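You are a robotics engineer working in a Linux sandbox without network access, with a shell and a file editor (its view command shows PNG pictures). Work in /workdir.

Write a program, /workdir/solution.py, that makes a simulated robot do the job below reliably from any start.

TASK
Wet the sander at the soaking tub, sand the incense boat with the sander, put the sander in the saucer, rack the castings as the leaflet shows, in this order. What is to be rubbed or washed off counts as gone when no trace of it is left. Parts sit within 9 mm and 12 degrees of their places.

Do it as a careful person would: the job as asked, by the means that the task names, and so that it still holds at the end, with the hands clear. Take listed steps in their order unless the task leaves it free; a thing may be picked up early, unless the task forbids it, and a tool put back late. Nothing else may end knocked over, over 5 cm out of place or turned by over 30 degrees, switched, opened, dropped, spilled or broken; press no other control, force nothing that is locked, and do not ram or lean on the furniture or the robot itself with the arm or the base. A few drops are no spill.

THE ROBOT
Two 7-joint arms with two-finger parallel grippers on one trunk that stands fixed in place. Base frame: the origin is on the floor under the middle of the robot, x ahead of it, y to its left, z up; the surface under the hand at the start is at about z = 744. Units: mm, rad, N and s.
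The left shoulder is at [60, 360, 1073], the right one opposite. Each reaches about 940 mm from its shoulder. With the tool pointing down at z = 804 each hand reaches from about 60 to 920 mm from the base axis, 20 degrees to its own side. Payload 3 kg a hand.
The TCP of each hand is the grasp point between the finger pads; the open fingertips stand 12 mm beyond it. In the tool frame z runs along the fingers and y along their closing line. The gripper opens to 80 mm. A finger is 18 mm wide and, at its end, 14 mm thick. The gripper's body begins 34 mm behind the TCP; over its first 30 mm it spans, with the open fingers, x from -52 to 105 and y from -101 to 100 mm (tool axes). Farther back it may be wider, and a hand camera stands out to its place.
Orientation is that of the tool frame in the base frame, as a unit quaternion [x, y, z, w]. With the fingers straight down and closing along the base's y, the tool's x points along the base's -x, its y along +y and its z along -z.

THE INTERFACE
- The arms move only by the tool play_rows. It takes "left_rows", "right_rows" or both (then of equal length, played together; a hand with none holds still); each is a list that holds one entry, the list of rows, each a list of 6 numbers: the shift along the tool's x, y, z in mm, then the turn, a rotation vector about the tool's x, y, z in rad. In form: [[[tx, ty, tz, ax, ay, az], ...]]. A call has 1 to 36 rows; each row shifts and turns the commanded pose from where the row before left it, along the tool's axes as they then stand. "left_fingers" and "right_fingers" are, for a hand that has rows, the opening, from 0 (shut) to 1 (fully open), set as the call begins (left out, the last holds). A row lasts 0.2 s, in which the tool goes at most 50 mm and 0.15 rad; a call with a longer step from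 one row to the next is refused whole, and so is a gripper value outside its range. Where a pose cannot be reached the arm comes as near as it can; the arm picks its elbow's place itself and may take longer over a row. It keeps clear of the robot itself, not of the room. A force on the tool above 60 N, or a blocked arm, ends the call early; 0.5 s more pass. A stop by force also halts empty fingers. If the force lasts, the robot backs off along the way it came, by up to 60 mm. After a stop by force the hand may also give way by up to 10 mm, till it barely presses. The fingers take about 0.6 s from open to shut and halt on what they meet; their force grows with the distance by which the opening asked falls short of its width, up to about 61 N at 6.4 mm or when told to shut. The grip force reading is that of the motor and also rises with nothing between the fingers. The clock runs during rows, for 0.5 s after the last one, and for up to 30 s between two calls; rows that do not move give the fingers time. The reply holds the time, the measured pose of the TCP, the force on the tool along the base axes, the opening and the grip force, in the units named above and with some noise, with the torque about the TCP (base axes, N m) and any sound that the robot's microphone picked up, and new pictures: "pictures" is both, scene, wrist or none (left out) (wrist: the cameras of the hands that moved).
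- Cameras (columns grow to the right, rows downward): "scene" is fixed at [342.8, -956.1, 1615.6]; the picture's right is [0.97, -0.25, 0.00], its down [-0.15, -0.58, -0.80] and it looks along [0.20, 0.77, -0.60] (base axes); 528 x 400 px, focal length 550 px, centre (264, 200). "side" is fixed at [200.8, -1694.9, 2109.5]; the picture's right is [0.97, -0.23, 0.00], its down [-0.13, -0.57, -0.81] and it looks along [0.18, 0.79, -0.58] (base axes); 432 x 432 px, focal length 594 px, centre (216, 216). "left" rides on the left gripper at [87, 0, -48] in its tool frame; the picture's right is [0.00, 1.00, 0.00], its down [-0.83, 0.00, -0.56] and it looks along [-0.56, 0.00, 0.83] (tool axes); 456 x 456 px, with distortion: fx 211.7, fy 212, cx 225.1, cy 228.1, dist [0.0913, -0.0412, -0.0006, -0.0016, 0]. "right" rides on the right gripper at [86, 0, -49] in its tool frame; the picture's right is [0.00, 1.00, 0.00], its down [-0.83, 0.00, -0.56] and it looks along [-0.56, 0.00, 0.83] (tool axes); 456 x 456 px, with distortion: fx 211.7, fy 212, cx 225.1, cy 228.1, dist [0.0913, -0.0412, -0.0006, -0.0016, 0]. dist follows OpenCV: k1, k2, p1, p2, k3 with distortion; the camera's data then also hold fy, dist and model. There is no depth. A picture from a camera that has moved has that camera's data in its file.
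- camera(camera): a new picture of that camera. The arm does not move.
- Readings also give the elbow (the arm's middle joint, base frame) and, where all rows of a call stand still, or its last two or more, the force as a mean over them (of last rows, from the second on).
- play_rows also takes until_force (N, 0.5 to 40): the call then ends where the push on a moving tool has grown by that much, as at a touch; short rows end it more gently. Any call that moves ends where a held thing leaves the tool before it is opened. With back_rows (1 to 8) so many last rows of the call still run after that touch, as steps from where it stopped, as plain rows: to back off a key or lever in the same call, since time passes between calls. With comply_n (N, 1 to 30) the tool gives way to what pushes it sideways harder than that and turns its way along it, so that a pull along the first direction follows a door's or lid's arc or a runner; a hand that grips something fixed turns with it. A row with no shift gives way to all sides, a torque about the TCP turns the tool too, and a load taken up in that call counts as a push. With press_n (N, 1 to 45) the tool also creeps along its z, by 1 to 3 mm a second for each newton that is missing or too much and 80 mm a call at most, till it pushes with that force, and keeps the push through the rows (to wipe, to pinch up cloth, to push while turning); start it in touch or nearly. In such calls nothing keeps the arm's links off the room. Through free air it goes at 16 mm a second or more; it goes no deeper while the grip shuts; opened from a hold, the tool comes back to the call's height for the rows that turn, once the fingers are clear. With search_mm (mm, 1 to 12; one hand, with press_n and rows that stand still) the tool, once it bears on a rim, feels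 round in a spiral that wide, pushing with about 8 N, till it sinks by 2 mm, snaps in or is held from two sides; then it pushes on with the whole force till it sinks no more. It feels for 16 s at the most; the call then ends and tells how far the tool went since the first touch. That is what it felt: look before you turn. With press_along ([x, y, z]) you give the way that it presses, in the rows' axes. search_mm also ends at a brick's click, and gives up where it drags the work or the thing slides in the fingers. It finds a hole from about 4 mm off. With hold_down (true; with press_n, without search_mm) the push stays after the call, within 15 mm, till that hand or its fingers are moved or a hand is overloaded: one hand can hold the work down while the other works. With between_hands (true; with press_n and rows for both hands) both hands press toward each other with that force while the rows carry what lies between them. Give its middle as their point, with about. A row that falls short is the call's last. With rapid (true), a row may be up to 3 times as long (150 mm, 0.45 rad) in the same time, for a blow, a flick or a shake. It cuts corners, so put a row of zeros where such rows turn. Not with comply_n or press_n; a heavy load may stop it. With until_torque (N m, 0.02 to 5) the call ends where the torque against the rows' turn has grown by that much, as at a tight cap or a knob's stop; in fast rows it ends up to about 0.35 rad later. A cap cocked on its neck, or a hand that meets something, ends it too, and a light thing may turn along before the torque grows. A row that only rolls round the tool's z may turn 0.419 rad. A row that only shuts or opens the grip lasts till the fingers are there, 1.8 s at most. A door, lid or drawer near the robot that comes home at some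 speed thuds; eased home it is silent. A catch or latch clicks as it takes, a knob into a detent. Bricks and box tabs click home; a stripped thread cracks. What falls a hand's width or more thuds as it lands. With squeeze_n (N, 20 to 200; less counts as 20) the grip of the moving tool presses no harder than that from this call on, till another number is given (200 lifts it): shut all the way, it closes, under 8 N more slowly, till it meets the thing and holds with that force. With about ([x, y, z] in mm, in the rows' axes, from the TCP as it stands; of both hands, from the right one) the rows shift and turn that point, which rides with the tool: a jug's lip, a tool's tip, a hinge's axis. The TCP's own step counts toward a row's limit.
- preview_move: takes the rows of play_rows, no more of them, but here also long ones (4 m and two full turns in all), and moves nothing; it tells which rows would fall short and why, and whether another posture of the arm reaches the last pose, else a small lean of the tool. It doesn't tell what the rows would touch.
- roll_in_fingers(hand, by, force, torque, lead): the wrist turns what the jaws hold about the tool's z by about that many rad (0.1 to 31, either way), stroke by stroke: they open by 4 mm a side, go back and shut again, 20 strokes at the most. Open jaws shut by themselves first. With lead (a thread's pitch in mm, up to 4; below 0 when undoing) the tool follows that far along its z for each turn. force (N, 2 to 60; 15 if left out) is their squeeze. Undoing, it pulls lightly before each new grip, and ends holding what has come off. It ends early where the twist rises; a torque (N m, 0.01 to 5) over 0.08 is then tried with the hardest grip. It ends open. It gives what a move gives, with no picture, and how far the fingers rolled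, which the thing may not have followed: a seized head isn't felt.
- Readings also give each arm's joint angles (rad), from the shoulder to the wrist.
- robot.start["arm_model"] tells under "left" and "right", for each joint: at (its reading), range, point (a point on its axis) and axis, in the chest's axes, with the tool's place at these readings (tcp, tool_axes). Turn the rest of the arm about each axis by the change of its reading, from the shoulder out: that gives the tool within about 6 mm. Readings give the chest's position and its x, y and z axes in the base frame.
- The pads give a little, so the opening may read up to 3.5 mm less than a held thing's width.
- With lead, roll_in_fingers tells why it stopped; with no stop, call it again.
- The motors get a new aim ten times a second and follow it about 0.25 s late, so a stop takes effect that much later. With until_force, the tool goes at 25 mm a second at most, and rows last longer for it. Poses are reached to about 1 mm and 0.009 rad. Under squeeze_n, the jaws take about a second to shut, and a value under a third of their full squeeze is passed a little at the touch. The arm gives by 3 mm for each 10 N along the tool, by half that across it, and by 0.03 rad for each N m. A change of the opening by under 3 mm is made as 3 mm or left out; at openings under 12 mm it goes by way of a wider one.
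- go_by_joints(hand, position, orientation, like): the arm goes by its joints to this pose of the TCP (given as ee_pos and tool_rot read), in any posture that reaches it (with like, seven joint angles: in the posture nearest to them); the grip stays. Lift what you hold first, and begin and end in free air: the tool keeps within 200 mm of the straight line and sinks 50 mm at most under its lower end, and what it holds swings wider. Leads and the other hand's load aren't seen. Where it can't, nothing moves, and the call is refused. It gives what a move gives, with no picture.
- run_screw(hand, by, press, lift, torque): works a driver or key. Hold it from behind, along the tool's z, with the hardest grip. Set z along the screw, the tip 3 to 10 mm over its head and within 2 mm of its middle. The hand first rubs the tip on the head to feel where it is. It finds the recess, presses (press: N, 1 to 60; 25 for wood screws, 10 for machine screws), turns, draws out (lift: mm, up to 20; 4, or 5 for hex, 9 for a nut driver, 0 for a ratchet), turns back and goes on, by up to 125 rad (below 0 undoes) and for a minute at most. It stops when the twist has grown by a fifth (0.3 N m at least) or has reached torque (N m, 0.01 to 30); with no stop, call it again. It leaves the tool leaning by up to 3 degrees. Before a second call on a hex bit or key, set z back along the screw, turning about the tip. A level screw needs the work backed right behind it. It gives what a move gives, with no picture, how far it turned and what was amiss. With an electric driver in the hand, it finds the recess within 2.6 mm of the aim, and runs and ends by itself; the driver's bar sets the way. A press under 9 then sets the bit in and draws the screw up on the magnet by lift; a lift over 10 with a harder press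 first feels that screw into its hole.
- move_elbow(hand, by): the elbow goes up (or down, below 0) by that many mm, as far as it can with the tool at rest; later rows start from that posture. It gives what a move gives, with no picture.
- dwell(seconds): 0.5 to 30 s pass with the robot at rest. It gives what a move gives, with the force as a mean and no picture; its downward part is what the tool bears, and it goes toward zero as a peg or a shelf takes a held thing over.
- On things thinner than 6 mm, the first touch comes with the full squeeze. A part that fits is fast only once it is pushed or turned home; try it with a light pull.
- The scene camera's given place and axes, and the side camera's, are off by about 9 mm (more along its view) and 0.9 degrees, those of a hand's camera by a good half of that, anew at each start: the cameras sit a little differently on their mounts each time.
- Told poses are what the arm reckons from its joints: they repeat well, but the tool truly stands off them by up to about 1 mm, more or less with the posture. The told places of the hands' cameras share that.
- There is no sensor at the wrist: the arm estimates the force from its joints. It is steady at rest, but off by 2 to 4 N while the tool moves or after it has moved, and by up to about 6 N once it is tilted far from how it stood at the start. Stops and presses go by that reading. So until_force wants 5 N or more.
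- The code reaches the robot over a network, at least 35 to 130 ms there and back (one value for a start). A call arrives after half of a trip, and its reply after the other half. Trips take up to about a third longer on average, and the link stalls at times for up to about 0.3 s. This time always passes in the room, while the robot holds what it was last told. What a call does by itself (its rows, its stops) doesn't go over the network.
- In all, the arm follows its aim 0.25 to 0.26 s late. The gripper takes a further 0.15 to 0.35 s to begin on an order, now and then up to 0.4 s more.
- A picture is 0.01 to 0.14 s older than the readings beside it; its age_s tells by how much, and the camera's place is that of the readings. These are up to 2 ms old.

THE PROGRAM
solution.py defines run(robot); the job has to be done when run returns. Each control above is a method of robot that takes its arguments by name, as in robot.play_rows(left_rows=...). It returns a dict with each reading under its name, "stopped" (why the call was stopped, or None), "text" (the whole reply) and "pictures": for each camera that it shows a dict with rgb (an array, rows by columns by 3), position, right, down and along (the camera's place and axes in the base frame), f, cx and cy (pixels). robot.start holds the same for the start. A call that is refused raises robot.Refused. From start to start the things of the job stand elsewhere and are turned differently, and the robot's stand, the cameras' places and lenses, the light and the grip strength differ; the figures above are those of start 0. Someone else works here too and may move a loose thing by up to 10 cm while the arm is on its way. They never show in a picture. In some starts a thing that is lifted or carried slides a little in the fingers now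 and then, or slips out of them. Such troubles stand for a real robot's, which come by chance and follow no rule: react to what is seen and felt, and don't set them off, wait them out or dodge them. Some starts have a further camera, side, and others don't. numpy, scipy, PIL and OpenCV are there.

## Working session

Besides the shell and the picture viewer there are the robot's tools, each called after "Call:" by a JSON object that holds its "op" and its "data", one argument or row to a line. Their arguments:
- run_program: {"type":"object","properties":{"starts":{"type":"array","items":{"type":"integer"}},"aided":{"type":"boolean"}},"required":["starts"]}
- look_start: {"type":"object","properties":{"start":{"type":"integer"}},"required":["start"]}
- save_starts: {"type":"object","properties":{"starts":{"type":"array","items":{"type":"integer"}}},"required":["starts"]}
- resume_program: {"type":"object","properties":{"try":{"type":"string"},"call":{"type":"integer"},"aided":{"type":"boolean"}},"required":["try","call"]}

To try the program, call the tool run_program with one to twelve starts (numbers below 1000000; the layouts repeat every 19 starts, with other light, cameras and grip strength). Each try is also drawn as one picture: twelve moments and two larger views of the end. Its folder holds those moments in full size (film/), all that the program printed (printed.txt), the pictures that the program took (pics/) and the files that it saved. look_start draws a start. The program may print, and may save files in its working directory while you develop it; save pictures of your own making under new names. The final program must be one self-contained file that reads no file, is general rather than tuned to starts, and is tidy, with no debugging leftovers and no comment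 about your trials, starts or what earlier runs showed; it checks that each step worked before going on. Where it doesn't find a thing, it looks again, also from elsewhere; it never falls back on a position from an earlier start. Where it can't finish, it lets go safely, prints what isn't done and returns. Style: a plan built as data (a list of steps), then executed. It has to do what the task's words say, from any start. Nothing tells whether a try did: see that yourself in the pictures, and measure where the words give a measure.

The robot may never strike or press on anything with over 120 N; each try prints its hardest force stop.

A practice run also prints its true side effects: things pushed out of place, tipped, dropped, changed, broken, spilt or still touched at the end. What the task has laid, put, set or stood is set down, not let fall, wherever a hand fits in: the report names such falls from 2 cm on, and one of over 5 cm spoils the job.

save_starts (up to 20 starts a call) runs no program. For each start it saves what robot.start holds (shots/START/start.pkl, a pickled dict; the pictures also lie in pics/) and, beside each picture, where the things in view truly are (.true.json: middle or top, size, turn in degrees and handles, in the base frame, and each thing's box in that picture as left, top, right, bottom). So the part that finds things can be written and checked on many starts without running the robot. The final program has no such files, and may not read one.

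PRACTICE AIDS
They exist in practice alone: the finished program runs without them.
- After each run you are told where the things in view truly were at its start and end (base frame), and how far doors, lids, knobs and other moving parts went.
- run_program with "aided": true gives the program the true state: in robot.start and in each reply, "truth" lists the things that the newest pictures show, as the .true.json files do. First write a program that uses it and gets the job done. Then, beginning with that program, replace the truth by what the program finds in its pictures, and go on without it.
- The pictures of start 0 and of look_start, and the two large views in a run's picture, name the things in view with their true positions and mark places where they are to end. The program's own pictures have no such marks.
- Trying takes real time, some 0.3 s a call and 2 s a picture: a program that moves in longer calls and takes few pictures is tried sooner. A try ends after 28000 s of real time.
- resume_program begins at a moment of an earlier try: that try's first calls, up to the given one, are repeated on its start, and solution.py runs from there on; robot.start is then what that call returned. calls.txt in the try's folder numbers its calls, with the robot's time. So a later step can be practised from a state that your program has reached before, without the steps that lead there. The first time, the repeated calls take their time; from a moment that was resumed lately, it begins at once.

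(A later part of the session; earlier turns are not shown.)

```bash
cd /workdir && cat src/h_job.py
```

```text
# ---------------------------------------------------------------- handling

Load = namedtuple("Load", "name grasp")
PARKED = {hand: pointing(330, 430 * SIDE[hand], 1120) for hand in HANDS}
ABOVE_ALL = 105


class Handler:
    """Looking, taking, carrying and setting down."""

    def __init__(self, robot):
        self.arms, self.bench = Arms(robot), Bench()
        self.sight = Sight(self.bench)
        self.loads, self.aims = {}, {}

    def holder_of(self, name):
        return next((hand for hand, load in self.loads.items() if load.name == name), None)

    def travel(self, hand, target, alone=True):
        """Goes to a pose in free air, over the things but no higher than needed."""
        if alone:
            self.park(OTHER[hand])
        start, gap = self.arms.tool(hand), self.bench.room()
        points = np.vstack([HAND_POINTS, finger_points(WIDE_OPEN)])
        if hand in self.loads:
            name, held = self.loads[hand]
            points = np.vstack([points, apply(inverse(held.tool), outline_points(name))])
        lowest = min(start[2, 3], target[2, 3])
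        for level in np.arange(lowest, max(lowest, self.bench.level + 330) + 1, 10):
            ends = [raised(end, max(level - end[2, 3], 0)) for end in (start, target)]
            tools = np.array(ends[:1] + course(hand, *ends, 8))
            swept = np.hstack([apply(tools, points), wrist_points(hand, tools) - WRIST_SKIN * UP])
            if gap(swept).min() > 17 and swept[..., 2].min() > self.bench.level + 20:
                break
        self.aims[hand] = target
        self.arms.move(hand, *ends, target, pace=20 if hand in self.loads else 35)
        self.arms.lift_elbow(hand)

    def park(self, hand):
        if apart(self.arms.tool(hand), PARKED[hand])[0] > 30:
            self.rise(hand, ABOVE_ALL + 40)
            self.travel(hand, PARKED[hand], alone=False)
            self.arms.unwind(hand)

    def rise(self, hand, height):
        tool = self.arms.tool(hand)
        if tool[2, 3] < self.bench.level + height - 3:
            self.arms.move(hand, raised(tool, self.bench.level + height - tool[2, 3]))

    def look(self, hand):
        view = self.arms.view(hand)
        if hand in self.loads:
            name, held = self.loads[hand]
            if self.arms.opening(hand) < held.width - 5:
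                raise Setback(f"the {name} slipped out of the fingers")
            self.loads[hand] = Load(name, self.sight.in_hand(name, held, view))
        return view

    def lookout(self, hand, point, height, turn=0.0, lean=0.0):
        """The tool's pose for a view of a point from above it, or from as near as the arm reaches."""
        toward = bearing(hand, point)
        tool = pointing(*point[:2], self.bench.level + height, toward + turn, lean)
        gap = self.bench.room()
        for _ in range(50):
            if strain(hand, tool) < 2 and gap(apply(tool, HAND_POINTS)) > 25:
                break
            tool = pose(-10 * math.cos(toward), -10 * math.sin(toward), 2) @ tool
        return tool

    def look_at(self, hand, *where):
        self.travel(hand, self.lookout(hand, *where))
        return self.look(hand)

    def nearest_hand(self, point):
        return min(HANDS, key=lambda hand: math.dist(point[:2], SHOULDERS[hand][:2]) + 200 * (hand in self.loads)
                   + 0.3 * math.dist(point[:2], self.arms.tool(hand)[:2, 3]))

    def circle(self, point):
        """Close, slanting views of a point from four sides."""
        hand, views = self.nearest_hand(point), []
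        for turn in np.array([-2.2, -0.75, 0.75, 2.2]) - SIDE[hand] * ROLL_MIDDLE:
            short = pose(*point, bearing(hand, point) + turn) @ pose(-35)
            views.append(self.look_at(hand, short[:2, 3], 135, turn, -15 * DEG))
        return views

    def seek(self, name):
        """Looks for a thing, first around where it was and then all over the bench."""
        looks = [((600, y), self.bench.area()) for y in (250, 0, -200, -400)]
        if name in self.bench.places:
            last = middle(name, self.bench.places.pop(name))
            looks[:0] = [(last, near(last, 170))] * 3
        views, tried = [], []
        for (point, area), turn in zip(looks, itertools.cycle((0, 1, -1))):
            views.append(self.look_at(self.nearest_hand(point), point, 200 + 15 * len(views), turn))
            for other in self.sight.missing(views[-1]):
                self.sight.confirm(other, views[-1:])
            frame, score = self.sight.search(name, views[-2:], area, RESTS[name] + AFLOAT.get(name, []), shunned=tried)
            if name in FIXTURES and score > SURE:
                self.sight.note(name, frame, views)
                return
            if name in CARRIED and score > SURE - 0.08 * min(len(views) - 1, 2):
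                tried.append(middle(name, frame))
                if self.sight.inspect(name, frame, self.circle(tried[-1])):
                    return
        raise Setback(f"the {name} is nowhere to be seen")

    def find_lost(self):
        for name in SHAPES:
            if name not in self.bench.places and not self.holder_of(name):
                self.seek(name)

    def observe(self, hand, *names):
        """Makes sure where some things are, and that the others in the hand's view have not been moved."""
        view = self.look(hand)
        for name in dict.fromkeys(self.sight.missing(view) + list(names)):
            known = self.bench.places[name]
            if not self.sight.confirm(name, [view]):
                self.seek(name)
            if name not in names and drift(name, known, self.bench.places[name]) > 6:
                raise Setback(f"the {name} is not where it was")
        return view

    def take(self, hand, name, chosen):
        """Grips a thing after a last look at it; tells whether it still lay fit for that grasp."""
        planned = self.bench.places[name] @ chosen.tool
        height = max(55, self.bench.level + ABOVE_ALL + 5 - planned[2, 3])
        self.travel(hand, raised(planned, height))
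        self.observe(hand, name)
        frame = self.bench.places[name]
        chosen = min((spun(chosen, turn) for turn in around(WAYS[name])), key=lambda g: apart(frame @ g.tool, planned)[1])
        distance, angle = apart(frame @ chosen.tool, planned)
        if distance > 12 or angle > 0.3 or self.bench.costs([frame], [chosen], name)[0, HANDS.index(hand), 0] == np.inf:
            return False
        self.travel(hand, raised(frame @ chosen.tool, height))
        self.arms.fingers(hand, chosen.width + FINGER_ROOM)
        if self.arms.feel(hand, frame @ chosen.tool) and apart(self.arms.tool(hand), frame @ chosen.tool)[0] > 3:
            raise Setback(f"the {hand} hand met something on its way down to the {name}")
        self.arms.fingers(hand, 0)
        if abs(self.arms.opening(hand) - chosen.width + 1) > 3.5:
            raise Setback(f"the {hand} hand did not close on the {name} as it should")
        self.loads[hand] = Load(name, chosen._replace(tool=inverse(frame) @ self.arms.tool(hand)))
        del self.bench.places[name]
        return True

    def let_go(self, hand):
        """Opens the fingers a little, draws the hand up and opens them fully."""
        if hand in self.loads:
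            name, held = self.loads.pop(hand)
            self.sight.note(name, self.sight.rested(name, self.arms.tool(hand) @ inverse(held.tool)), [])
        self.arms.fingers(hand, self.arms.opening(hand) + FINGER_ROOM)
        self.rise(hand, ABOVE_ALL + 35)
        self.arms.fingers(hand, WIDE_OPEN)

    def lower(self, hand, frame):
        """Lowers the load to a pose until it touches; gives how far above that pose it did."""
        tool = frame @ self.loads[hand].grasp.tool
        if not (self.arms.feel(hand, raised(tool, 8)) or self.arms.feel(hand, raised(tool, -10), pace=1.5)):
            raise Setback(f"nothing bears the {self.loads[hand].name} where it was to be set")
        return self.arms.tool(hand)[2, 3] - tool[2, 3]

    def set_down(self, hand, target):
        """Sets the load down after a last look at its place; tells whether the place was still there."""
        name = self.loads[hand].name
        base = self.bench.under(middle(name, target))[0]
        height = self.bench.level + ABOVE_ALL - target[2, 3] if base in ("drainer", "saucer") else 30
        self.travel(hand, raised(target, height) @ self.loads[hand].grasp.tool)
        if base in ("drainer", "saucer"):
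            seat = inverse(self.bench.places[base]) @ target
            self.observe(hand, base)
            if drift(name, self.bench.places[base] @ seat, target) > 5:
                return False
            target = self.bench.places[base] @ seat
        else:
            self.observe(hand)
        self.travel(hand, raised(target, height) @ self.loads[hand].grasp.tool)
        if self.lower(hand, target) > 12:
            raise Setback(f"the {name} met something on its way down")
        self.let_go(hand)
        self.observe(hand, name)
        return True

    def next_leg(self, bench, name, goals, *freed):
        """The next leg for a thing, by the hands that hold nothing else than it or the freed things."""
        hands = [hand for hand in HANDS if hand not in self.loads or self.loads[hand].name in (name, *freed)]
        hand, begun = self.holder_of(name), None
        if hand:
            begun = Leg(hand, self.loads[hand].grasp, self.arms.tool(hand) @ inverse(self.loads[hand].grasp.tool))
        return bench.route(name, goals, hands, begun)

    def go_leg(self, name, leg):
        if self.holder_of(name) or self.take(leg.hand, name, leg.grasp):
            self.set_down(leg.hand, leg.target)

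    def drag(self, name, hand, tool, shift):
        """Draws a thing along with the shut fingers on its top, or in its mouth if that is up."""
        self.travel(hand, raised(tool, 50))
        self.arms.fingers(hand, 0)
        options = self.arms.pressing(hand, 6) if self.arms.feel(hand, raised(tool, -2), pace=3) else {}
        self.arms.follow(hand, course(hand, self.arms.tool(hand), shift @ self.arms.tool(hand), 4), **options)
        self.rise(hand, ABOVE_ALL + 35)
        self.arms.fingers(hand, WIDE_OPEN)
        self.sight.note(name, shift @ self.bench.places[name], [])
        self.observe(hand, name)

    def make_way(self, name, goals):
        """Moves aside what lies in a thing's way or keeps a hand from it; else draws the thing into the open."""
        for other in CARRIED:
            if other != name and self.next_leg(self.bench.supposing(other), name, goals, other):
                stops = self.bench.stopovers(other, tipped=True)
                while (leg := self.next_leg(self.bench, other, stops)) and (
                        close := [math.dist(stop[:3, 3], leg.target[:3, 3]) < 20 for stop in stops]).count(True):
                    if self.next_leg(self.bench.supposing(other, leg.target), name, goals, other):
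                        return self.go_leg(other, leg)
                    stops = [stop for stop, tried in zip(stops, close) if not tried]
        free = [hand for hand in HANDS if hand not in self.loads]
        if name in self.bench.places and goals and self.bench.handling(name, goals, GRASPS[name])[0].min() < np.inf:
            if way := self.bench.dragging(name, free):
                return self.drag(name, *way)
        raise Setback(f"no hand can bring the {name} to its place")

    def lies(self, name, goals):
        """Whether a thing was last seen at one of these poses."""
        return name in self.bench.places and any(drift(name, self.bench.places[name], each) < 6
                                                 for goal in goals for each in variants(goal, WAYS[name]))

    def carry(self, name, goals):
        """Brings a thing to one of the poses that `goals` gives, by way of the bench if need be."""
        for _ in range(9):
            if self.lies(name, goals()):
                return
            if leg := self.next_leg(self.bench, name, goals()):
                self.go_leg(name, leg)
            else:
                self.make_way(name, goals())
        raise Setback(f"the {name} did not get to its place")

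    def free_hands(self):
        """Gets both hands into free air and gives the names of the things that they have lost."""
        held = [load.name for load in self.loads.values()]
        entangled = apart(*map(self.arms.tool, HANDS))[0] < 300
        for hand in sorted(HANDS, key=lambda hand: -self.arms.tool(hand)[2, 3]) * (2 if entangled else 1):
            with contextlib.suppress(Setback):
                self.arms.play(hand, [STILL] * 3)
                load = self.loads.get(hand)
                if load and self.arms.opening(hand) > load.grasp.width - 5:
                    self.rise(hand, ABOVE_ALL + SHAPES[load.name].height)
                else:
                    self.let_go(hand)
                if entangled:
                    self.park(hand)
        return [name for name in held if not self.holder_of(name)]

    def recover(self):
        """After a setback: frees the hands, finds what is lost and shuns the poses at which it happened."""
        self.bench.mishaps += self.aims.items()
        for name in self.free_hands():
            self.seek(name)
        if self.bench.border:
            self.find_lost()


# ---------------------------------------------------------------- the job

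SEATS = {
    "sander": ("saucer", pose(z=SAUCER_FLOOR)),
    "boat": ("drainer", pose(*POCKET, POCKET_FLOOR)),
    **{name: ("drainer", pose(x, y, RIBS)) for name, (x, y, _) in zip(POTS, PEGS)},
}
CALIBRATION_VIEWS = [(560, 90, 345, 0, 15), (570, 0, 240, -65, 0), (600, 0, 220, 0, 25), (510, 0, 200, 0, -15),
                     (570, 0, 240, 65, 0)]
SANDING_FORCE, SANDING_ROUNDS, STAYS_WET = 10, 3, 40
WAY_IN = [(140, 0, 105), (100, 0, 70), (60, 0, 70), (STROKE_FAR, 0, 30)]


def over(station, x, y, z):
    """The sanding hand's pose with the middle of the sander's face so far along, across and above the rim."""
    return station.frame @ pose(x, y, SHAPES["boat"].height + z) @ station.sanding.tool


class Job(Handler):
    """The steps of the job.  Each may be called again after a setback."""

    def __init__(self, robot):
        super().__init__(robot)
        self.survey_lines = itertools.cycle([(-200, 70), (-80, 220), (-300, 0)])
        self.station = None
        self.cramped = []
        self.rough = {0.0: SANDING_ROUNDS, PI: SANDING_ROUNDS}
        self.wetted = -np.inf

    def survey(self):
        """Calibrates both hand cameras and finds every thing."""
        views, places = [], self.bench.places
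        places.clear()
        for hand, y in zip(("right", "left"), next(self.survey_lines)):
            if "tub" in places:
                y = np.clip(places["tub"][1, 3] - 100, -60, 200)
            toward = bearing(hand, (600, y))
            own = [self.look_at(hand, (x, y + aside * SIDE[hand]), height, turn * DEG - toward / 2, lean * DEG)
                   for x, aside, height, turn, lean in CALIBRATION_VIEWS]
            self.arms.mounts[hand][:] = mount_from_features(own)
            views += [view.remasked() for view in own]
            self.sight.take_stock(views if places else own)
        if not places:
            raise Setback("the tub is nowhere to be seen")
        for hand, name, height, turn in (("left", "tub", 180, 0), ("left", "boat", 140, 0), ("right", "boat", 140, 0),
                                         ("right", "drainer", 150, -1), ("right", "saucer", 140, 0)):
            if name in places:
                views.append(self.look_at(hand, places[name][:2, 3], height, turn))
        self.sight.take_stock(views)
        self.find_lost()
        self.bench.mark_border()

    def suits(self, station):
        """Whether there is room to work at a station."""
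        if any(drift("boat", station.frame, frame) < 30 for frame in self.cramped):
            return False
        return self.bench.station_costs([station.frame], station.hand, [station.hold], [station.sanding]).min() < np.inf

    def choose_station(self):
        """Keeps the station if it still suits, else the grasp on the sander if that is possible."""
        def candidates():
            if self.station:
                yield self.station
            if self.holder_of("sander"):
                yield from self.bench.stations([self.station.hand], [self.station.sanding])
            yield from self.bench.stations(HANDS, SANDING_GRASPS)
            raise Setback("there is no room to sand the boat")

        self.station = next(filter(self.suits, candidates()))

    def boat_goals(self):
        return [self.station.frame @ pose(yaw=end) for end in self.rough]

    def lay_out(self):
        """Lays the boat where there is room for two hands, unless the sander still lies there."""
        self.choose_station()
        if self.bench.crowding([self.station.frame], "boat")[0] < np.inf:
            self.carry("boat", self.boat_goals)

    def fetch_sander(self):
        """Takes the sander as the sanding needs it, anew if it has shifted in the fingers."""
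        self.choose_station()
        hand, sanding = self.station.hand, self.station.sanding
        ways = [sanding, spun(sanding, PI)]

        def costs(frames):
            return self.bench.costs(frames, ways, "sander")[:, HANDS.index(hand)]

        for _ in range(5):
            holder = self.holder_of("sander")
            if holder == hand:
                distance, angle = min(apart(self.loads[hand].grasp.tool, way.tool) for way in ways)
                if distance < 5 and angle < 5 * DEG:
                    return
            if not holder and costs([self.bench.places["sander"]]).min() < np.inf:
                self.take(hand, "sander", ways[costs([self.bench.places["sander"]]).argmin()])
            else:
                stops = self.bench.stopovers("sander")
                total = costs(stops).min(1) + self.bench.crowding(stops, "sander")
                self.carry("sander", lambda: list(itertools.compress(stops, total < total.min() + 2)))
        raise Setback("the sander could not be taken")

    def wet(self):
        """Holds the sander's face under the water for a moment."""
        for _ in range(3):
            self.fetch_sander()
            hand = self.station.hand
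            dips, held = self.bench.dips(), self.loads[hand].grasp
            dip = dips[self.bench.costs(dips, [held])[:, HANDS.index(hand), 0].argmin()]
            self.travel(hand, raised(dip, ABOVE_ALL) @ held.tool)
            self.observe(hand, "tub")
            if drift("tub", dip, self.bench.dips()[0]) < 4:
                break
        self.travel(hand, raised(dip, ABOVE_ALL) @ self.loads[hand].grasp.tool)
        if self.arms.feel(hand, dip @ self.loads[hand].grasp.tool):
            raise Setback("the sander met something on its way into the water")
        self.arms.play(hand, [STILL] * 12)
        self.arms.move(hand, raised(self.arms.tool(hand), 40))
        self.arms.play(hand, [STILL] * 5)
        self.wetted = self.arms.readings["t"]

    def sand_rim(self, station, side):
        """Rubs along one side, after a stroke in the air in which the elbow settles; tells whether that went through."""
        hand, above = station.hand, over(station, STROKE_FAR, side, 14)
        self.arms.move(hand, above, over(station, STROKE_NEAR - 10, side, 14), above, pace=10)
        if not self.arms.feel(hand, over(station, STROKE_FAR, side, -8), pace=2):
            raise Setback("the sander did not meet the boat")
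        stroke = station.frame[:3, 0] * (STROKE_NEAR - STROKE_FAR)
        through = all(self.arms.rub(hand, stroke, SANDING_FORCE) for _ in range(2))
        self.arms.move(hand, above)
        return through

    def sand_half(self, end):
        """With the boat held at one end, rubs the sander along both rims of the other half."""
        hand, holder, hold = self.station.hand, OTHER[self.station.hand], self.station.hold
        if not self.take(holder, "boat", spun(hold, end)):
            return
        station = self.station._replace(frame=self.sight.rested("boat", self.arms.tool(holder) @ inverse(hold.tool)))
        self.bench.places["boat"] = station.frame @ pose(yaw=end)
        del self.loads[holder]
        way_in = [over(station, *point) for point in WAY_IN]
        self.cramped.append(station.frame)
        self.travel(hand, way_in[0], alone=False)
        self.arms.move(hand, *way_in)
        for side in (STROKE_SIDE, -STROKE_SIDE) * 2:
            if not any(self.sand_rim(station, side) for _ in range(3)):
                raise Setback("the arms are in each other's way")
        self.arms.move(hand, *way_in[::-1])
        self.park(hand)
        self.cramped.pop()
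        self.let_go(holder)
        self.observe(holder, "boat")
        self.rough[end] -= 1
        if self.smooth(holder, end):
            del self.rough[end]
        elif self.rough[end] <= 0:
            print("Not sure: one half of the boat's rim still looks stained after repeated sanding.")
            del self.rough[end]

    def smooth(self, hand, end):
        """Whether a close look shows one half of the boat's rim free of crust."""
        point = (self.bench.places["boat"] @ pose(yaw=end) @ pose(20))[:2, 3]
        for turn in (0, -SIDE[hand]):
            view = self.look_at(hand, point, ABOVE_ALL, turn)
            if self.sight.confirm("boat", [view]):
                return not crusted(view, self.bench.places["boat"] @ pose(yaw=end))
        return False

    def sand(self):
        """Sands each half of the boat until it is smooth, and keeps the sander wet."""
        for _ in range(30):
            if not self.rough:
                return
            self.fetch_sander()
            if not self.lies("boat", self.boat_goals()):
                self.carry("boat", self.boat_goals)
            elif self.arms.readings["t"] > self.wetted + STAYS_WET:
                self.wet()
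            else:
                self.sand_half(min(self.rough, key=lambda end: drift("boat", self.bench.places["boat"],
                                                                     self.station.frame @ pose(yaw=end))))
        raise Setback("the sanding does not get on")

    def put(self, name):
        """Puts a thing in its seat on another."""
        base, seat = SEATS[name]
        self.carry(name, lambda: [self.bench.places[base] @ seat])

    def check(self):
        """Looks at the saucer and the drainer once more and puts right what is out of its seat."""
        for base in ("saucer", "drainer"):
            point = self.bench.places[base][:2, 3]
            hand = self.nearest_hand(point)
            self.travel(hand, self.lookout(hand, point, 170))
            self.observe(hand, base, *(name for name in SEATS if SEATS[name][0] == base))
        for name in SEATS:
            self.put(name)

    def withdraw(self):
        """Sets down whatever the hands still hold and draws them back."""
        for name, _ in list(self.loads.values()):
            stops = self.bench.stopovers(name)
            self.carry(name, lambda: stops)
        for hand in HANDS:
            self.park(hand)


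Step = namedtuple("Step", "words action arguments", defaults=[()])

PLAN = [
    Step("look over the bench", Job.survey),
    Step("lay the boat ready", Job.lay_out),
    Step("wet the sander at the soaking tub", Job.wet),
    Step("sand the incense boat", Job.sand),
    Step("put the sander in the saucer", Job.put, ["sander"]),
    Step("rack the incense boat", Job.put, ["boat"]),
    Step("rack a taper pot", Job.put, ["taper pot"]),
    Step("rack the other taper pot", Job.put, ["second taper pot"]),
    Step("rack the cube pot", Job.put, ["cube pot"]),
    Step("rack the six-sided pot", Job.put, ["six-sided pot"]),
    Step("check that all is in its place", Job.check),
    Step("draw the hands back", Job.withdraw),
]


def carry_out(job, step, attempts=10):
    """Tries a step until it works and tells whether it did."""
    for attempt in range(attempts):
        try:
            if attempt:
                job.recover()
            step.action(job, *step.arguments)
            return True
        except (Setback, job.arms.robot.Refused) as trouble:
            print(f"{step.words}: {trouble}")
    return False


def run(robot):
    job = Job(robot)
    for number, step in enumerate(PLAN):
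        if not carry_out(job, step):
            for last in (Step("free the hands", Job.free_hands), PLAN[-1]):
                carry_out(job, last)
            print("Not done:", "; ".join(left.words for left in PLAN[number:-1] or PLAN[-1:]))
            return
    print("The job is done.")
```

```bash
cd /workdir && cat src/e_grasps.py src/f_bench.py
```

```text
# ---------------------------------------------------------------- grasps

# `tool` is the tool's pose in the thing's frame; `risk` is the cost of each mm that it is carried so.
Grasp = namedtuple("Grasp", "tool width cost risk")
LEANS = np.array([0, -10, 10, -20, 20, -30, 30]) * DEG
STEEPEST_LEAN = 61 * DEG
FINGER_ROOM = 15


def grasp(x, y, z, heading, lean, width, cost=0.0, risk=0.0):
    return Grasp(pointing(x, y, z, heading, lean), width, cost, risk)


def spun(chosen, yaw):
    return chosen._replace(tool=pose(yaw=yaw) @ chosen.tool)


def around(count):
    return np.arange(count) * 2 * PI / count


def variants(frame, count):
    return [frame @ pose(yaw=yaw) for yaw in around(count)]


def all_round(name, heading, width, depths):
    """Grasps from all round one closing line, by which a thing that has tipped over is stood up again."""
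    centre, grasps = pose(0, 0, SHAPES[name].height / 2, heading), []
    core = apply(inverse(centre), SHAPES[name].solids[0].points).max(0) - depths
    for quarter, lean in itertools.product(around(4), np.array([0, 15, 30, 37, 45, 53, 60, 75]) * DEG):
        tool = pointing(0, 0, 0, 0, quarter + lean)
        tool[:3, 3] = core * (-3 * tool[:3, 2]).clip(-1, 1)
        grasps.append(Grasp(centre @ tool, width, 2, 0.03))
    return grasps


def pot_grasps(name, width, lying_width):
    """A pot is taken by its top, however it lies; the less deep, the less far it should be carried."""
    upright, lying, inverted = RESTS[name]
    height = SHAPES[name].height
    tops = [(upright, height, PI / 2, width, 0), (inverted, height, PI / 2, width, 0),
            (lying, width, PI / 2, height, 3), (lying, width, -PI / 2, height, 3)]
    if name == "cube pot":
        tops += [(lying, width, 0, width, 0), (lying, width, PI, width, 0)]
    depths = [(3, 1, 0), (-3, 3, 0.04), (-5.5, 8, 0.1), (9, 0.4, 0), (14, 0, 0)]
    return all_round(name, 0, lying_width, (21, 0, 12)) + [
        Grasp(inverse(rest) @ pointing(0, 0, top - depth, heading, lean), span, cost + by_the_lip, risk)
        for rest, top, heading, span, by_the_lip in tops for lean in np.clip(LEANS, -25 * DEG, 25 * DEG)
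        for depth, cost, risk in (depths[:3] if by_the_lip else depths)]


GRASPS = {
    "sander": [grasp(x, 0, 33, heading, lean, width, cost) for lean in LEANS
               for x, heading, width, cost in ((0, 0, 41, 0), (-23, 0, 41, 2), (23, 0, 41, 2), (0, PI / 2, 68, 3))]
    + all_round("sander", 0, 41, (14, 0, 12)) + all_round("sander", PI / 2, 68, (12, 0, 12)),
    "boat": [grasp(x, 0, 21 + 7 * abs(lean), heading, lean, 2 * BOAT_RADIUS, (x / 22) ** 2)
             for x in (0, -22, 22, -37, 37) for heading in around(2) for lean in LEANS]
    + [grasp(-BOAT_REACH - 25 * math.cos(a), -25 * math.sin(a), 23 + 7 * abs(lean), a + turn, lean, 6.5, 5, 0.02)
       for a in (0, -PI / 6, PI / 6, -PI / 3, PI / 3) for turn in (PI / 2, -PI / 2) for lean in LEANS[:3]],
    "taper pot": pot_grasps("taper pot", 50, 50),
    "second taper pot": pot_grasps("taper pot", 50, 50),
    "cube pot": pot_grasps("cube pot", 48, 48),
    "six-sided pot": pot_grasps("six-sided pot", 50, 57),
}
TOUCHES = [grasp(0, 0, 8, heading, lean, -FINGER_ROOM) for heading in around(12) for lean in LEANS[:3]]
# How many ways round a thing can be turned that come to the same, for a grasp or in its seat.
WAYS = {name: SHAPES[name].symmetry or 16 for name in CARRIED} | {"sander": 2}

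# At the sanding station x runs along the boat, from the hand that holds it to the hand that sands.
# The hands lean apart to make room for their wrists.  All through a stroke the sander's face spans
# the boat from its middle to beyond its end, so that no edge of the sander can catch on the rim.
HOLDS = [grasp(-40, 0, 18, 0, -lean * DEG, 2 * BOAT_RADIUS, cost) for lean, cost in ((26, 0), (20, 4))]
SANDING_GRASPS = [grasp(11, 0, 31, PI, -lean * DEG, 41, cost) for lean, cost in ((20, 0), (14, 0.7), (7, 5))]
STROKE_NEAR, STROKE_FAR, STROKE_SIDE = 31, 49, 12


def skin(part):
    """Points all over a part with eight corners, sparser toward the wrist."""
    grid = part.reshape(2, 2, 2, 3)
    spacing = 9 + 0.002 * part[:, 2].max() ** 2
    for _ in range(3):
        grid = np.linspace(grid[0], grid[1], 2 + int(np.abs(grid[1] - grid[0]).max() / spacing), axis=2)
    outer = np.ones(grid.shape[:3], bool)
    outer[1:-1, 1:-1, 1:-1] = False
    return grid[outer]


HAND_POINTS = np.vstack([skin(part) for part in HAND_PARTS])


@functools.lru_cache
def finger_points(opening):
    return np.vstack(finger_parts(min(opening, WIDE_OPEN)))


# ---------------------------------------------------------------- the bench

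Leg = namedtuple("Leg", "hand grasp target")
Station = namedtuple("Station", "hand frame hold sanding")
LEAFLET_ROOM = solid(ANY, on_leaflet(oblong(424, 301, 2)), block((-212, 212), (110,), (0, 267)))
WALL_BEHIND_LEAFLET = 100
HOLLOW = {"tub": (9, 0.37), "saucer": (6, 0.0)}
FLOORS = {"tub": TUB_FLOOR, "saucer": SAUCER_FLOOR, "drainer": RIBS}
LEG_COST = 4
WORK_AREA = (np.array([280.0, -700.0]), np.array([1150.0, 600.0]))


def standing_box(points):
    """The upright box with rounded corners around some points: its top's pose, half sizes and radius."""
    flat = cv2.convexHull(points[:, :2].astype(np.float32))
    middle, sizes, angle = cv2.minAreaRect(flat)
    radius = min(math.sqrt(max(sizes[0] * sizes[1] - cv2.contourArea(flat), 0) / (4 - PI)), min(sizes) / 2)
    return pose(*middle, points[:, 2].max(), angle * DEG), np.array(sizes) / 2, radius


class Bench:
    """What is known of the things on the bench, and what room they leave."""

    def __init__(self):
        self.level = 744.0
        self.places = {}
        self.border = None
        self.mishaps = []

    def mark_border(self):
        """The bench top is known to be there under the things and between them."""
        self.border = ConvexHull(np.vstack([apply(frame, SHAPES[name].solids[0].points)[:, :2]
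                                            for name, frame in self.places.items()]))

    def area(self):
        return (self.border.min_bound - 30, self.border.max_bound + 30) if self.border else WORK_AREA

    def supposing(self, name, frame=None):
        """The bench as it would be with a thing somewhere else, or without it."""
        other = copy.copy(self)
        other.places = {key: place for key, place in {**self.places, name: frame}.items() if place is not None}
        return other

    def beyond(self, points):
        return (points[..., :2] @ self.border.equations[:, :2].T + self.border.equations[:, 2]).max(-1)

    def under(self, point):
        """The thing that bears whatever stands at a point, if any, and the height at which it does."""
        for name, floor in FLOORS.items():
            if name in self.places:
                x, y, _ = apply(inverse(self.places[name]), point[None])[0]
                outline = cv2.convexHull(SHAPES[name].solids[0].points[:, :2].astype(np.float32))
                if cv2.pointPolygonTest(outline, (x, y), False) > 0:
                    pocketed = name == "drainer" and math.dist((x, y), POCKET) < 5
                    return name, self.level + (POCKET_FLOOR if pocketed else floor)
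        return None, self.level

    def room(self, *ignored):
        """A function that gives the least gap between sets of points and the things."""
        boxes = [(*standing_box(apply(frame, body.points)), HOLLOW.get(name)) for name, frame in self.places.items()
                 if name not in ignored + ("leaflet",) for body in SHAPES[name].solids]

        def gap(points):
            flat = points.reshape(-1, 3).astype(np.float32)
            least = np.full(len(flat), 60, np.float32)
            for top, half, radius, hollow in boxes:
                near = np.flatnonzero((flat[:, 2] < top[2, 3] + 60) & (np.abs(flat[:, 1] - top[1, 3]) < half.sum() + 60))
                x, y, z = apply(inverse(top), flat[near]).T
                x, y = np.abs(x) - half[0] + radius, np.abs(y) - half[1] + radius
                aside = np.hypot(x.clip(0), y.clip(0)) + np.maximum(x, y).clip(None, 0) - radius
                if hollow:
                    aside = np.maximum(aside, -aside - hollow[0] + hollow[1] * z.clip(None, 0))
                distance = np.hypot(aside.clip(0), z.clip(0)) + np.maximum(aside, z).clip(None, 0)
                least[near] = np.minimum(least[near], distance)
            if "leaflet" in self.places:
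                local = apply(inverse(self.places["leaflet"]), flat)
                sheet = (LEAFLET_ROOM.planes[:, :3] @ local.T + LEAFLET_ROOM.planes[:, 3:]).max(0)
                least = np.minimum(least, np.minimum(sheet - 3, WALL_BEHIND_LEAFLET - local[:, 1]))
            return least.reshape(points.shape[:-1]).min(-1)
        return gap

    def costs(self, frames, grasps, *ignored):
        """For each pose of a thing, each hand and each grasp: how awkward it is to hold it so."""
        gap, tools = self.room(*ignored), np.array([g.tool for g in grasps])
        bodies = apply(tools, HAND_POINTS)
        fingers = apply(tools, np.array([finger_points(g.width + FINGER_ROOM) for g in grasps]))
        out = np.array([[strain(hand, frame @ tools) for hand in HANDS] for frame in frames])
        for frame, cost in zip(frames, out):
            lean = np.arccos((-tools[:, :3, 2] @ frame[2, :3]).clip(-1, 1))
            fair = (lean < STEEPEST_LEAN) & (np.abs(tools[:, :3, 1] @ frame[2, :3]) < 0.37)
            cost += np.where(fair, 1.25 * lean + 8 * (lean - 0.8).clip(0), np.inf)
            for hand, tool in self.mishaps:
                cost[HANDS.index(hand)] += 5 * (np.abs(frame @ tools - tool)[:, :2] < [0.2, 0.2, 0.2, 15]).all((1, 2))
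            able = np.isfinite(cost).any(0)
            if able.any():
                body = apply(frame, bodies[able])
                clear = np.minimum(gap(body), body[..., 2].min(-1) - self.level)
                unseen = (self.beyond(body[:, HAND_POINTS[:, 2] > -160][:, ::7]).max(-1) - 25).clip(0) / 40
                cost[:, able] += penalty(clear, 2, 15) + penalty(gap(apply(frame, fingers[able])), 1, 5) + unseen
                wrists = np.array([wrist_points(hand, frame @ tools[able]) for hand in HANDS])
                cost[:, able] += penalty(np.minimum(gap(wrists), wrists[..., 2].min(-1) - self.level), WRIST_SKIN + 8, 5)
        return out

    def handling(self, name, frames, grasps):
        """The same for a thing turned whichever way round is best, and that turn."""
        turns = around(WAYS[name])
        costs = self.costs(frames, [spun(g, turn) for g in grasps for turn in turns], name)
        costs = costs.reshape(len(frames), len(HANDS), len(grasps), -1)
        return costs.min(-1), turns[costs.argmin(-1)]

    def free_spots(self, count, spacing, name, *ignored):
        """Points on the bench top with room for a thing, the roomiest first."""
        points = block(*(np.arange(a, b, 10) for a, b in zip(self.border.min_bound, self.border.max_bound)),
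                       [self.level])
        gap = self.room(name, *ignored)
        ring = disc(SHAPES[name].solids[0].points[:, 1].max(), 0, sides=12)
        roomy = np.minimum(gap(points[:, None] + ring), -2 * self.beyond(points[:, None] + ring).max(-1) + 20)
        roomy[np.linalg.norm(points - self.places["tub"][:3, 3], axis=1) < TUB_RADIUS] = 0
        spots = []
        while len(spots) < count and roomy.max() > 12:
            spots.append(points[roomy.argmax()])
            roomy[np.linalg.norm(points - spots[-1], axis=1) < spacing] = 0
        return spots

    def crowding(self, frames, name, *ignored):
        """The cost of leaving a thing at each of these poses."""
        points = apply(np.array(frames), outline_points(name))
        return penalty(self.room(name, *ignored)(points), 6, 12) + penalty(-self.beyond(points).max(-1), -10, 5)

    def stopovers(self, name, tipped=False):
        """Poses where a thing can be left in order to take it anew."""
        spots = self.free_spots(20, 45, name)
        if name in POTS:
            spots += list(apply(self.places["tub"], block((-30, 0, 30), (-30, 0, 30), [TUB_FLOOR])))
        lies = [pose(yaw=yaw / WAYS[name]) for yaw in around(max(12 // WAYS[name], 1))]
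        if tipped:
            lies += [pose(yaw=yaw) @ rest for rest in RESTS[name][1:] for yaw in around(8)]
        frames = [pose(*spot) @ lie for spot in spots for lie in lies]
        return list(itertools.compress(frames, self.crowding(frames, name) < np.inf)) if frames else []

    def route(self, name, goals, hands, begun=None):
        """The next leg of the easiest way to one of the goals, if there is one.

        A thing that is already held has `begun` a leg, whose target is where it is now.
        """
        grasps = GRASPS[name] + ([begun.grasp] if begun else [])
        fee = np.array([[g.cost if hand in hands else np.inf for g in grasps] for hand in HANDS], float)
        risks = np.array([g.risk for g in grasps])
        if begun:
            start, first, first_turns = begun.target, np.full(fee.shape, np.inf), np.zeros(fee.shape)
            first[HANDS.index(begun.hand), -1], fee[:, -1] = 0, np.inf
        else:
            start = self.places[name]
            (first,), (first_turns,) = self.handling(name, [start], grasps)
            first += fee
        others = self.room(name, *FIXTURES)
        goals = [goal for goal in goals if others(apply(goal, outline_points(name))) > 3]
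        if not goals or first.min() == np.inf:
            return None

        def best(frames, onward, turns):
            ways = np.linalg.norm(np.array(frames)[:, :2, 3] - start[:2, 3], axis=1)[:, None, None]
            total = first + onward + ways * (risks + 0.001)
            at, hand, chosen = np.unravel_index(total.argmin(), total.shape)
            turn = first_turns[hand, chosen]
            target = frames[at] @ pose(yaw=turns[at, hand, chosen] - turn)
            return total.min(), Leg(HANDS[hand], spun(grasps[chosen], turn), target)

        at_goals, goal_turns = self.handling(name, goals, grasps)
        cost, leg = best(goals, at_goals, goal_turns)
        for tipped, bearable in ((False, 2.5 * LEG_COST), (True, 10 * LEG_COST)):
            if cost > bearable and at_goals.min() < np.inf and (stops := self.stopovers(name, tipped)):
                (at_stops, stop_turns), at_end = self.handling(name, stops, grasps), at_goals.min(0)
                stay = self.crowding(stops, name) + LEG_COST
                for _ in range(4):
                    onward = at_stops + (stay + (at_stops + fee + 300 * risks + at_end).min((1, 2)))[:, None, None]
                    at_end = np.minimum(at_end, onward.min(0))
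                cost, leg = best(goals + stops, np.r_[at_goals, onward], np.r_[goal_turns, stop_turns])
        return leg if cost < np.inf else None

    def dragging(self, name, hands):
        """How a thing can be drawn by its top to where it has more room: the hand, its pose and the shift."""
        frame, gap = self.places[name], self.room(name)
        outline = apply(frame, outline_points(name))
        top = pose(*middle(name, frame)[:2], outline[:, 2].max())
        shifts = [pose(*step) for step in np.vstack([disc(20, 0), disc(40, 0)]) if gap(outline + step / 2) > 0]
        if not shifts or not hands:
            return None
        costs = self.costs([top] + [shift @ top for shift in shifts], TOUCHES, name)[:, list(map(HANDS.index, hands))]
        total = costs[0] + costs[1:] + 5 * self.crowding([shift @ frame for shift in shifts], name)[:, None, None]
        at, hand, touch = np.unravel_index(total.argmin(), total.shape)
        return (hands[hand], top @ TOUCHES[touch].tool, shifts[at]) if total.min() < np.inf else None

    def station_costs(self, frames, sander_hand, holds, sandings):
        """For each pose of the boat, each hold on it and each grasp of the sander: how awkward the work is."""
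        sands, ignored = HANDS.index(sander_hand), ("boat", "sander")
        corners = [[frame @ pose(x, y, SHAPES["boat"].height) for frame in frames]
                   for x in (STROKE_NEAR, STROKE_FAR) for y in (STROKE_SIDE, -STROKE_SIDE)]
        holding = self.costs(frames, holds, *ignored)[:, 1 - sands] + [g.cost for g in holds]
        sanding = np.max([self.costs(each, sandings, *ignored)[:, sands] for each in corners], axis=0)
        gaps = self.room(*ignored)(apply(np.array(corners), outline_points("sander"))).min(0)
        across = np.array([frame[1, 0] * SIDE[sander_hand] for frame in frames])
        uncrossed = PI - np.abs(wrap(np.array([yaw_of(f) - bearing(OTHER[sander_hand], f[:3, 3]) for f in frames])))
        lying = (penalty(gaps, 2, 5) + penalty(across, 0.4, 0.5) + penalty(uncrossed, 0.95, 0.3)
                 + self.crowding(frames, *ignored))
        return holding[:, :, None] + sanding[:, None] + [g.cost for g in sandings] + lying[:, None, None]

    def dips(self):
        """The poses of the sander with its face under the water."""
        return variants(raised(self.places["tub"], WATER - 10), 24)

    def stations(self, hands, sandings):
        """Where the boat could lie for one of these hands to sand it while the other holds it, best first."""
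        spots, options = self.free_spots(90, 22, "boat", "sander"), []
        for hand in hands:
            frames = [pose(*spot, SIDE[hand] * PI / 2 + turn * DEG) for spot in spots for turn in range(-60, 61, 15)]
            frames = [frame for frame, cost in zip(frames, self.crowding(frames, "boat", "sander")) if cost < np.inf]
            fetching = self.costs(self.dips(), sandings, "sander").min(0)[HANDS.index(hand)]
            if "sander" in self.places:
                taking = self.costs(variants(self.places["sander"], 2), sandings, "sander").min(0)
                fetching += taking[HANDS.index(hand)].clip(0, 2.5 * LEG_COST)
            if frames and fetching.min() < np.inf:
                in_the_way = (self.crowding(frames, "boat") - self.crowding(frames, "boat", "sander")).clip(0, 2)
                total = self.station_costs(frames, hand, HOLDS, sandings) + in_the_way[:, None, None] + fetching
                options += [(total[i, j, k], Station(hand, frames[i], HOLDS[j], sandings[k]))
                            for i, j, k in np.argwhere(total < np.inf)]
        return [station for _, station in sorted(options, key=lambda option: option[0])]
```

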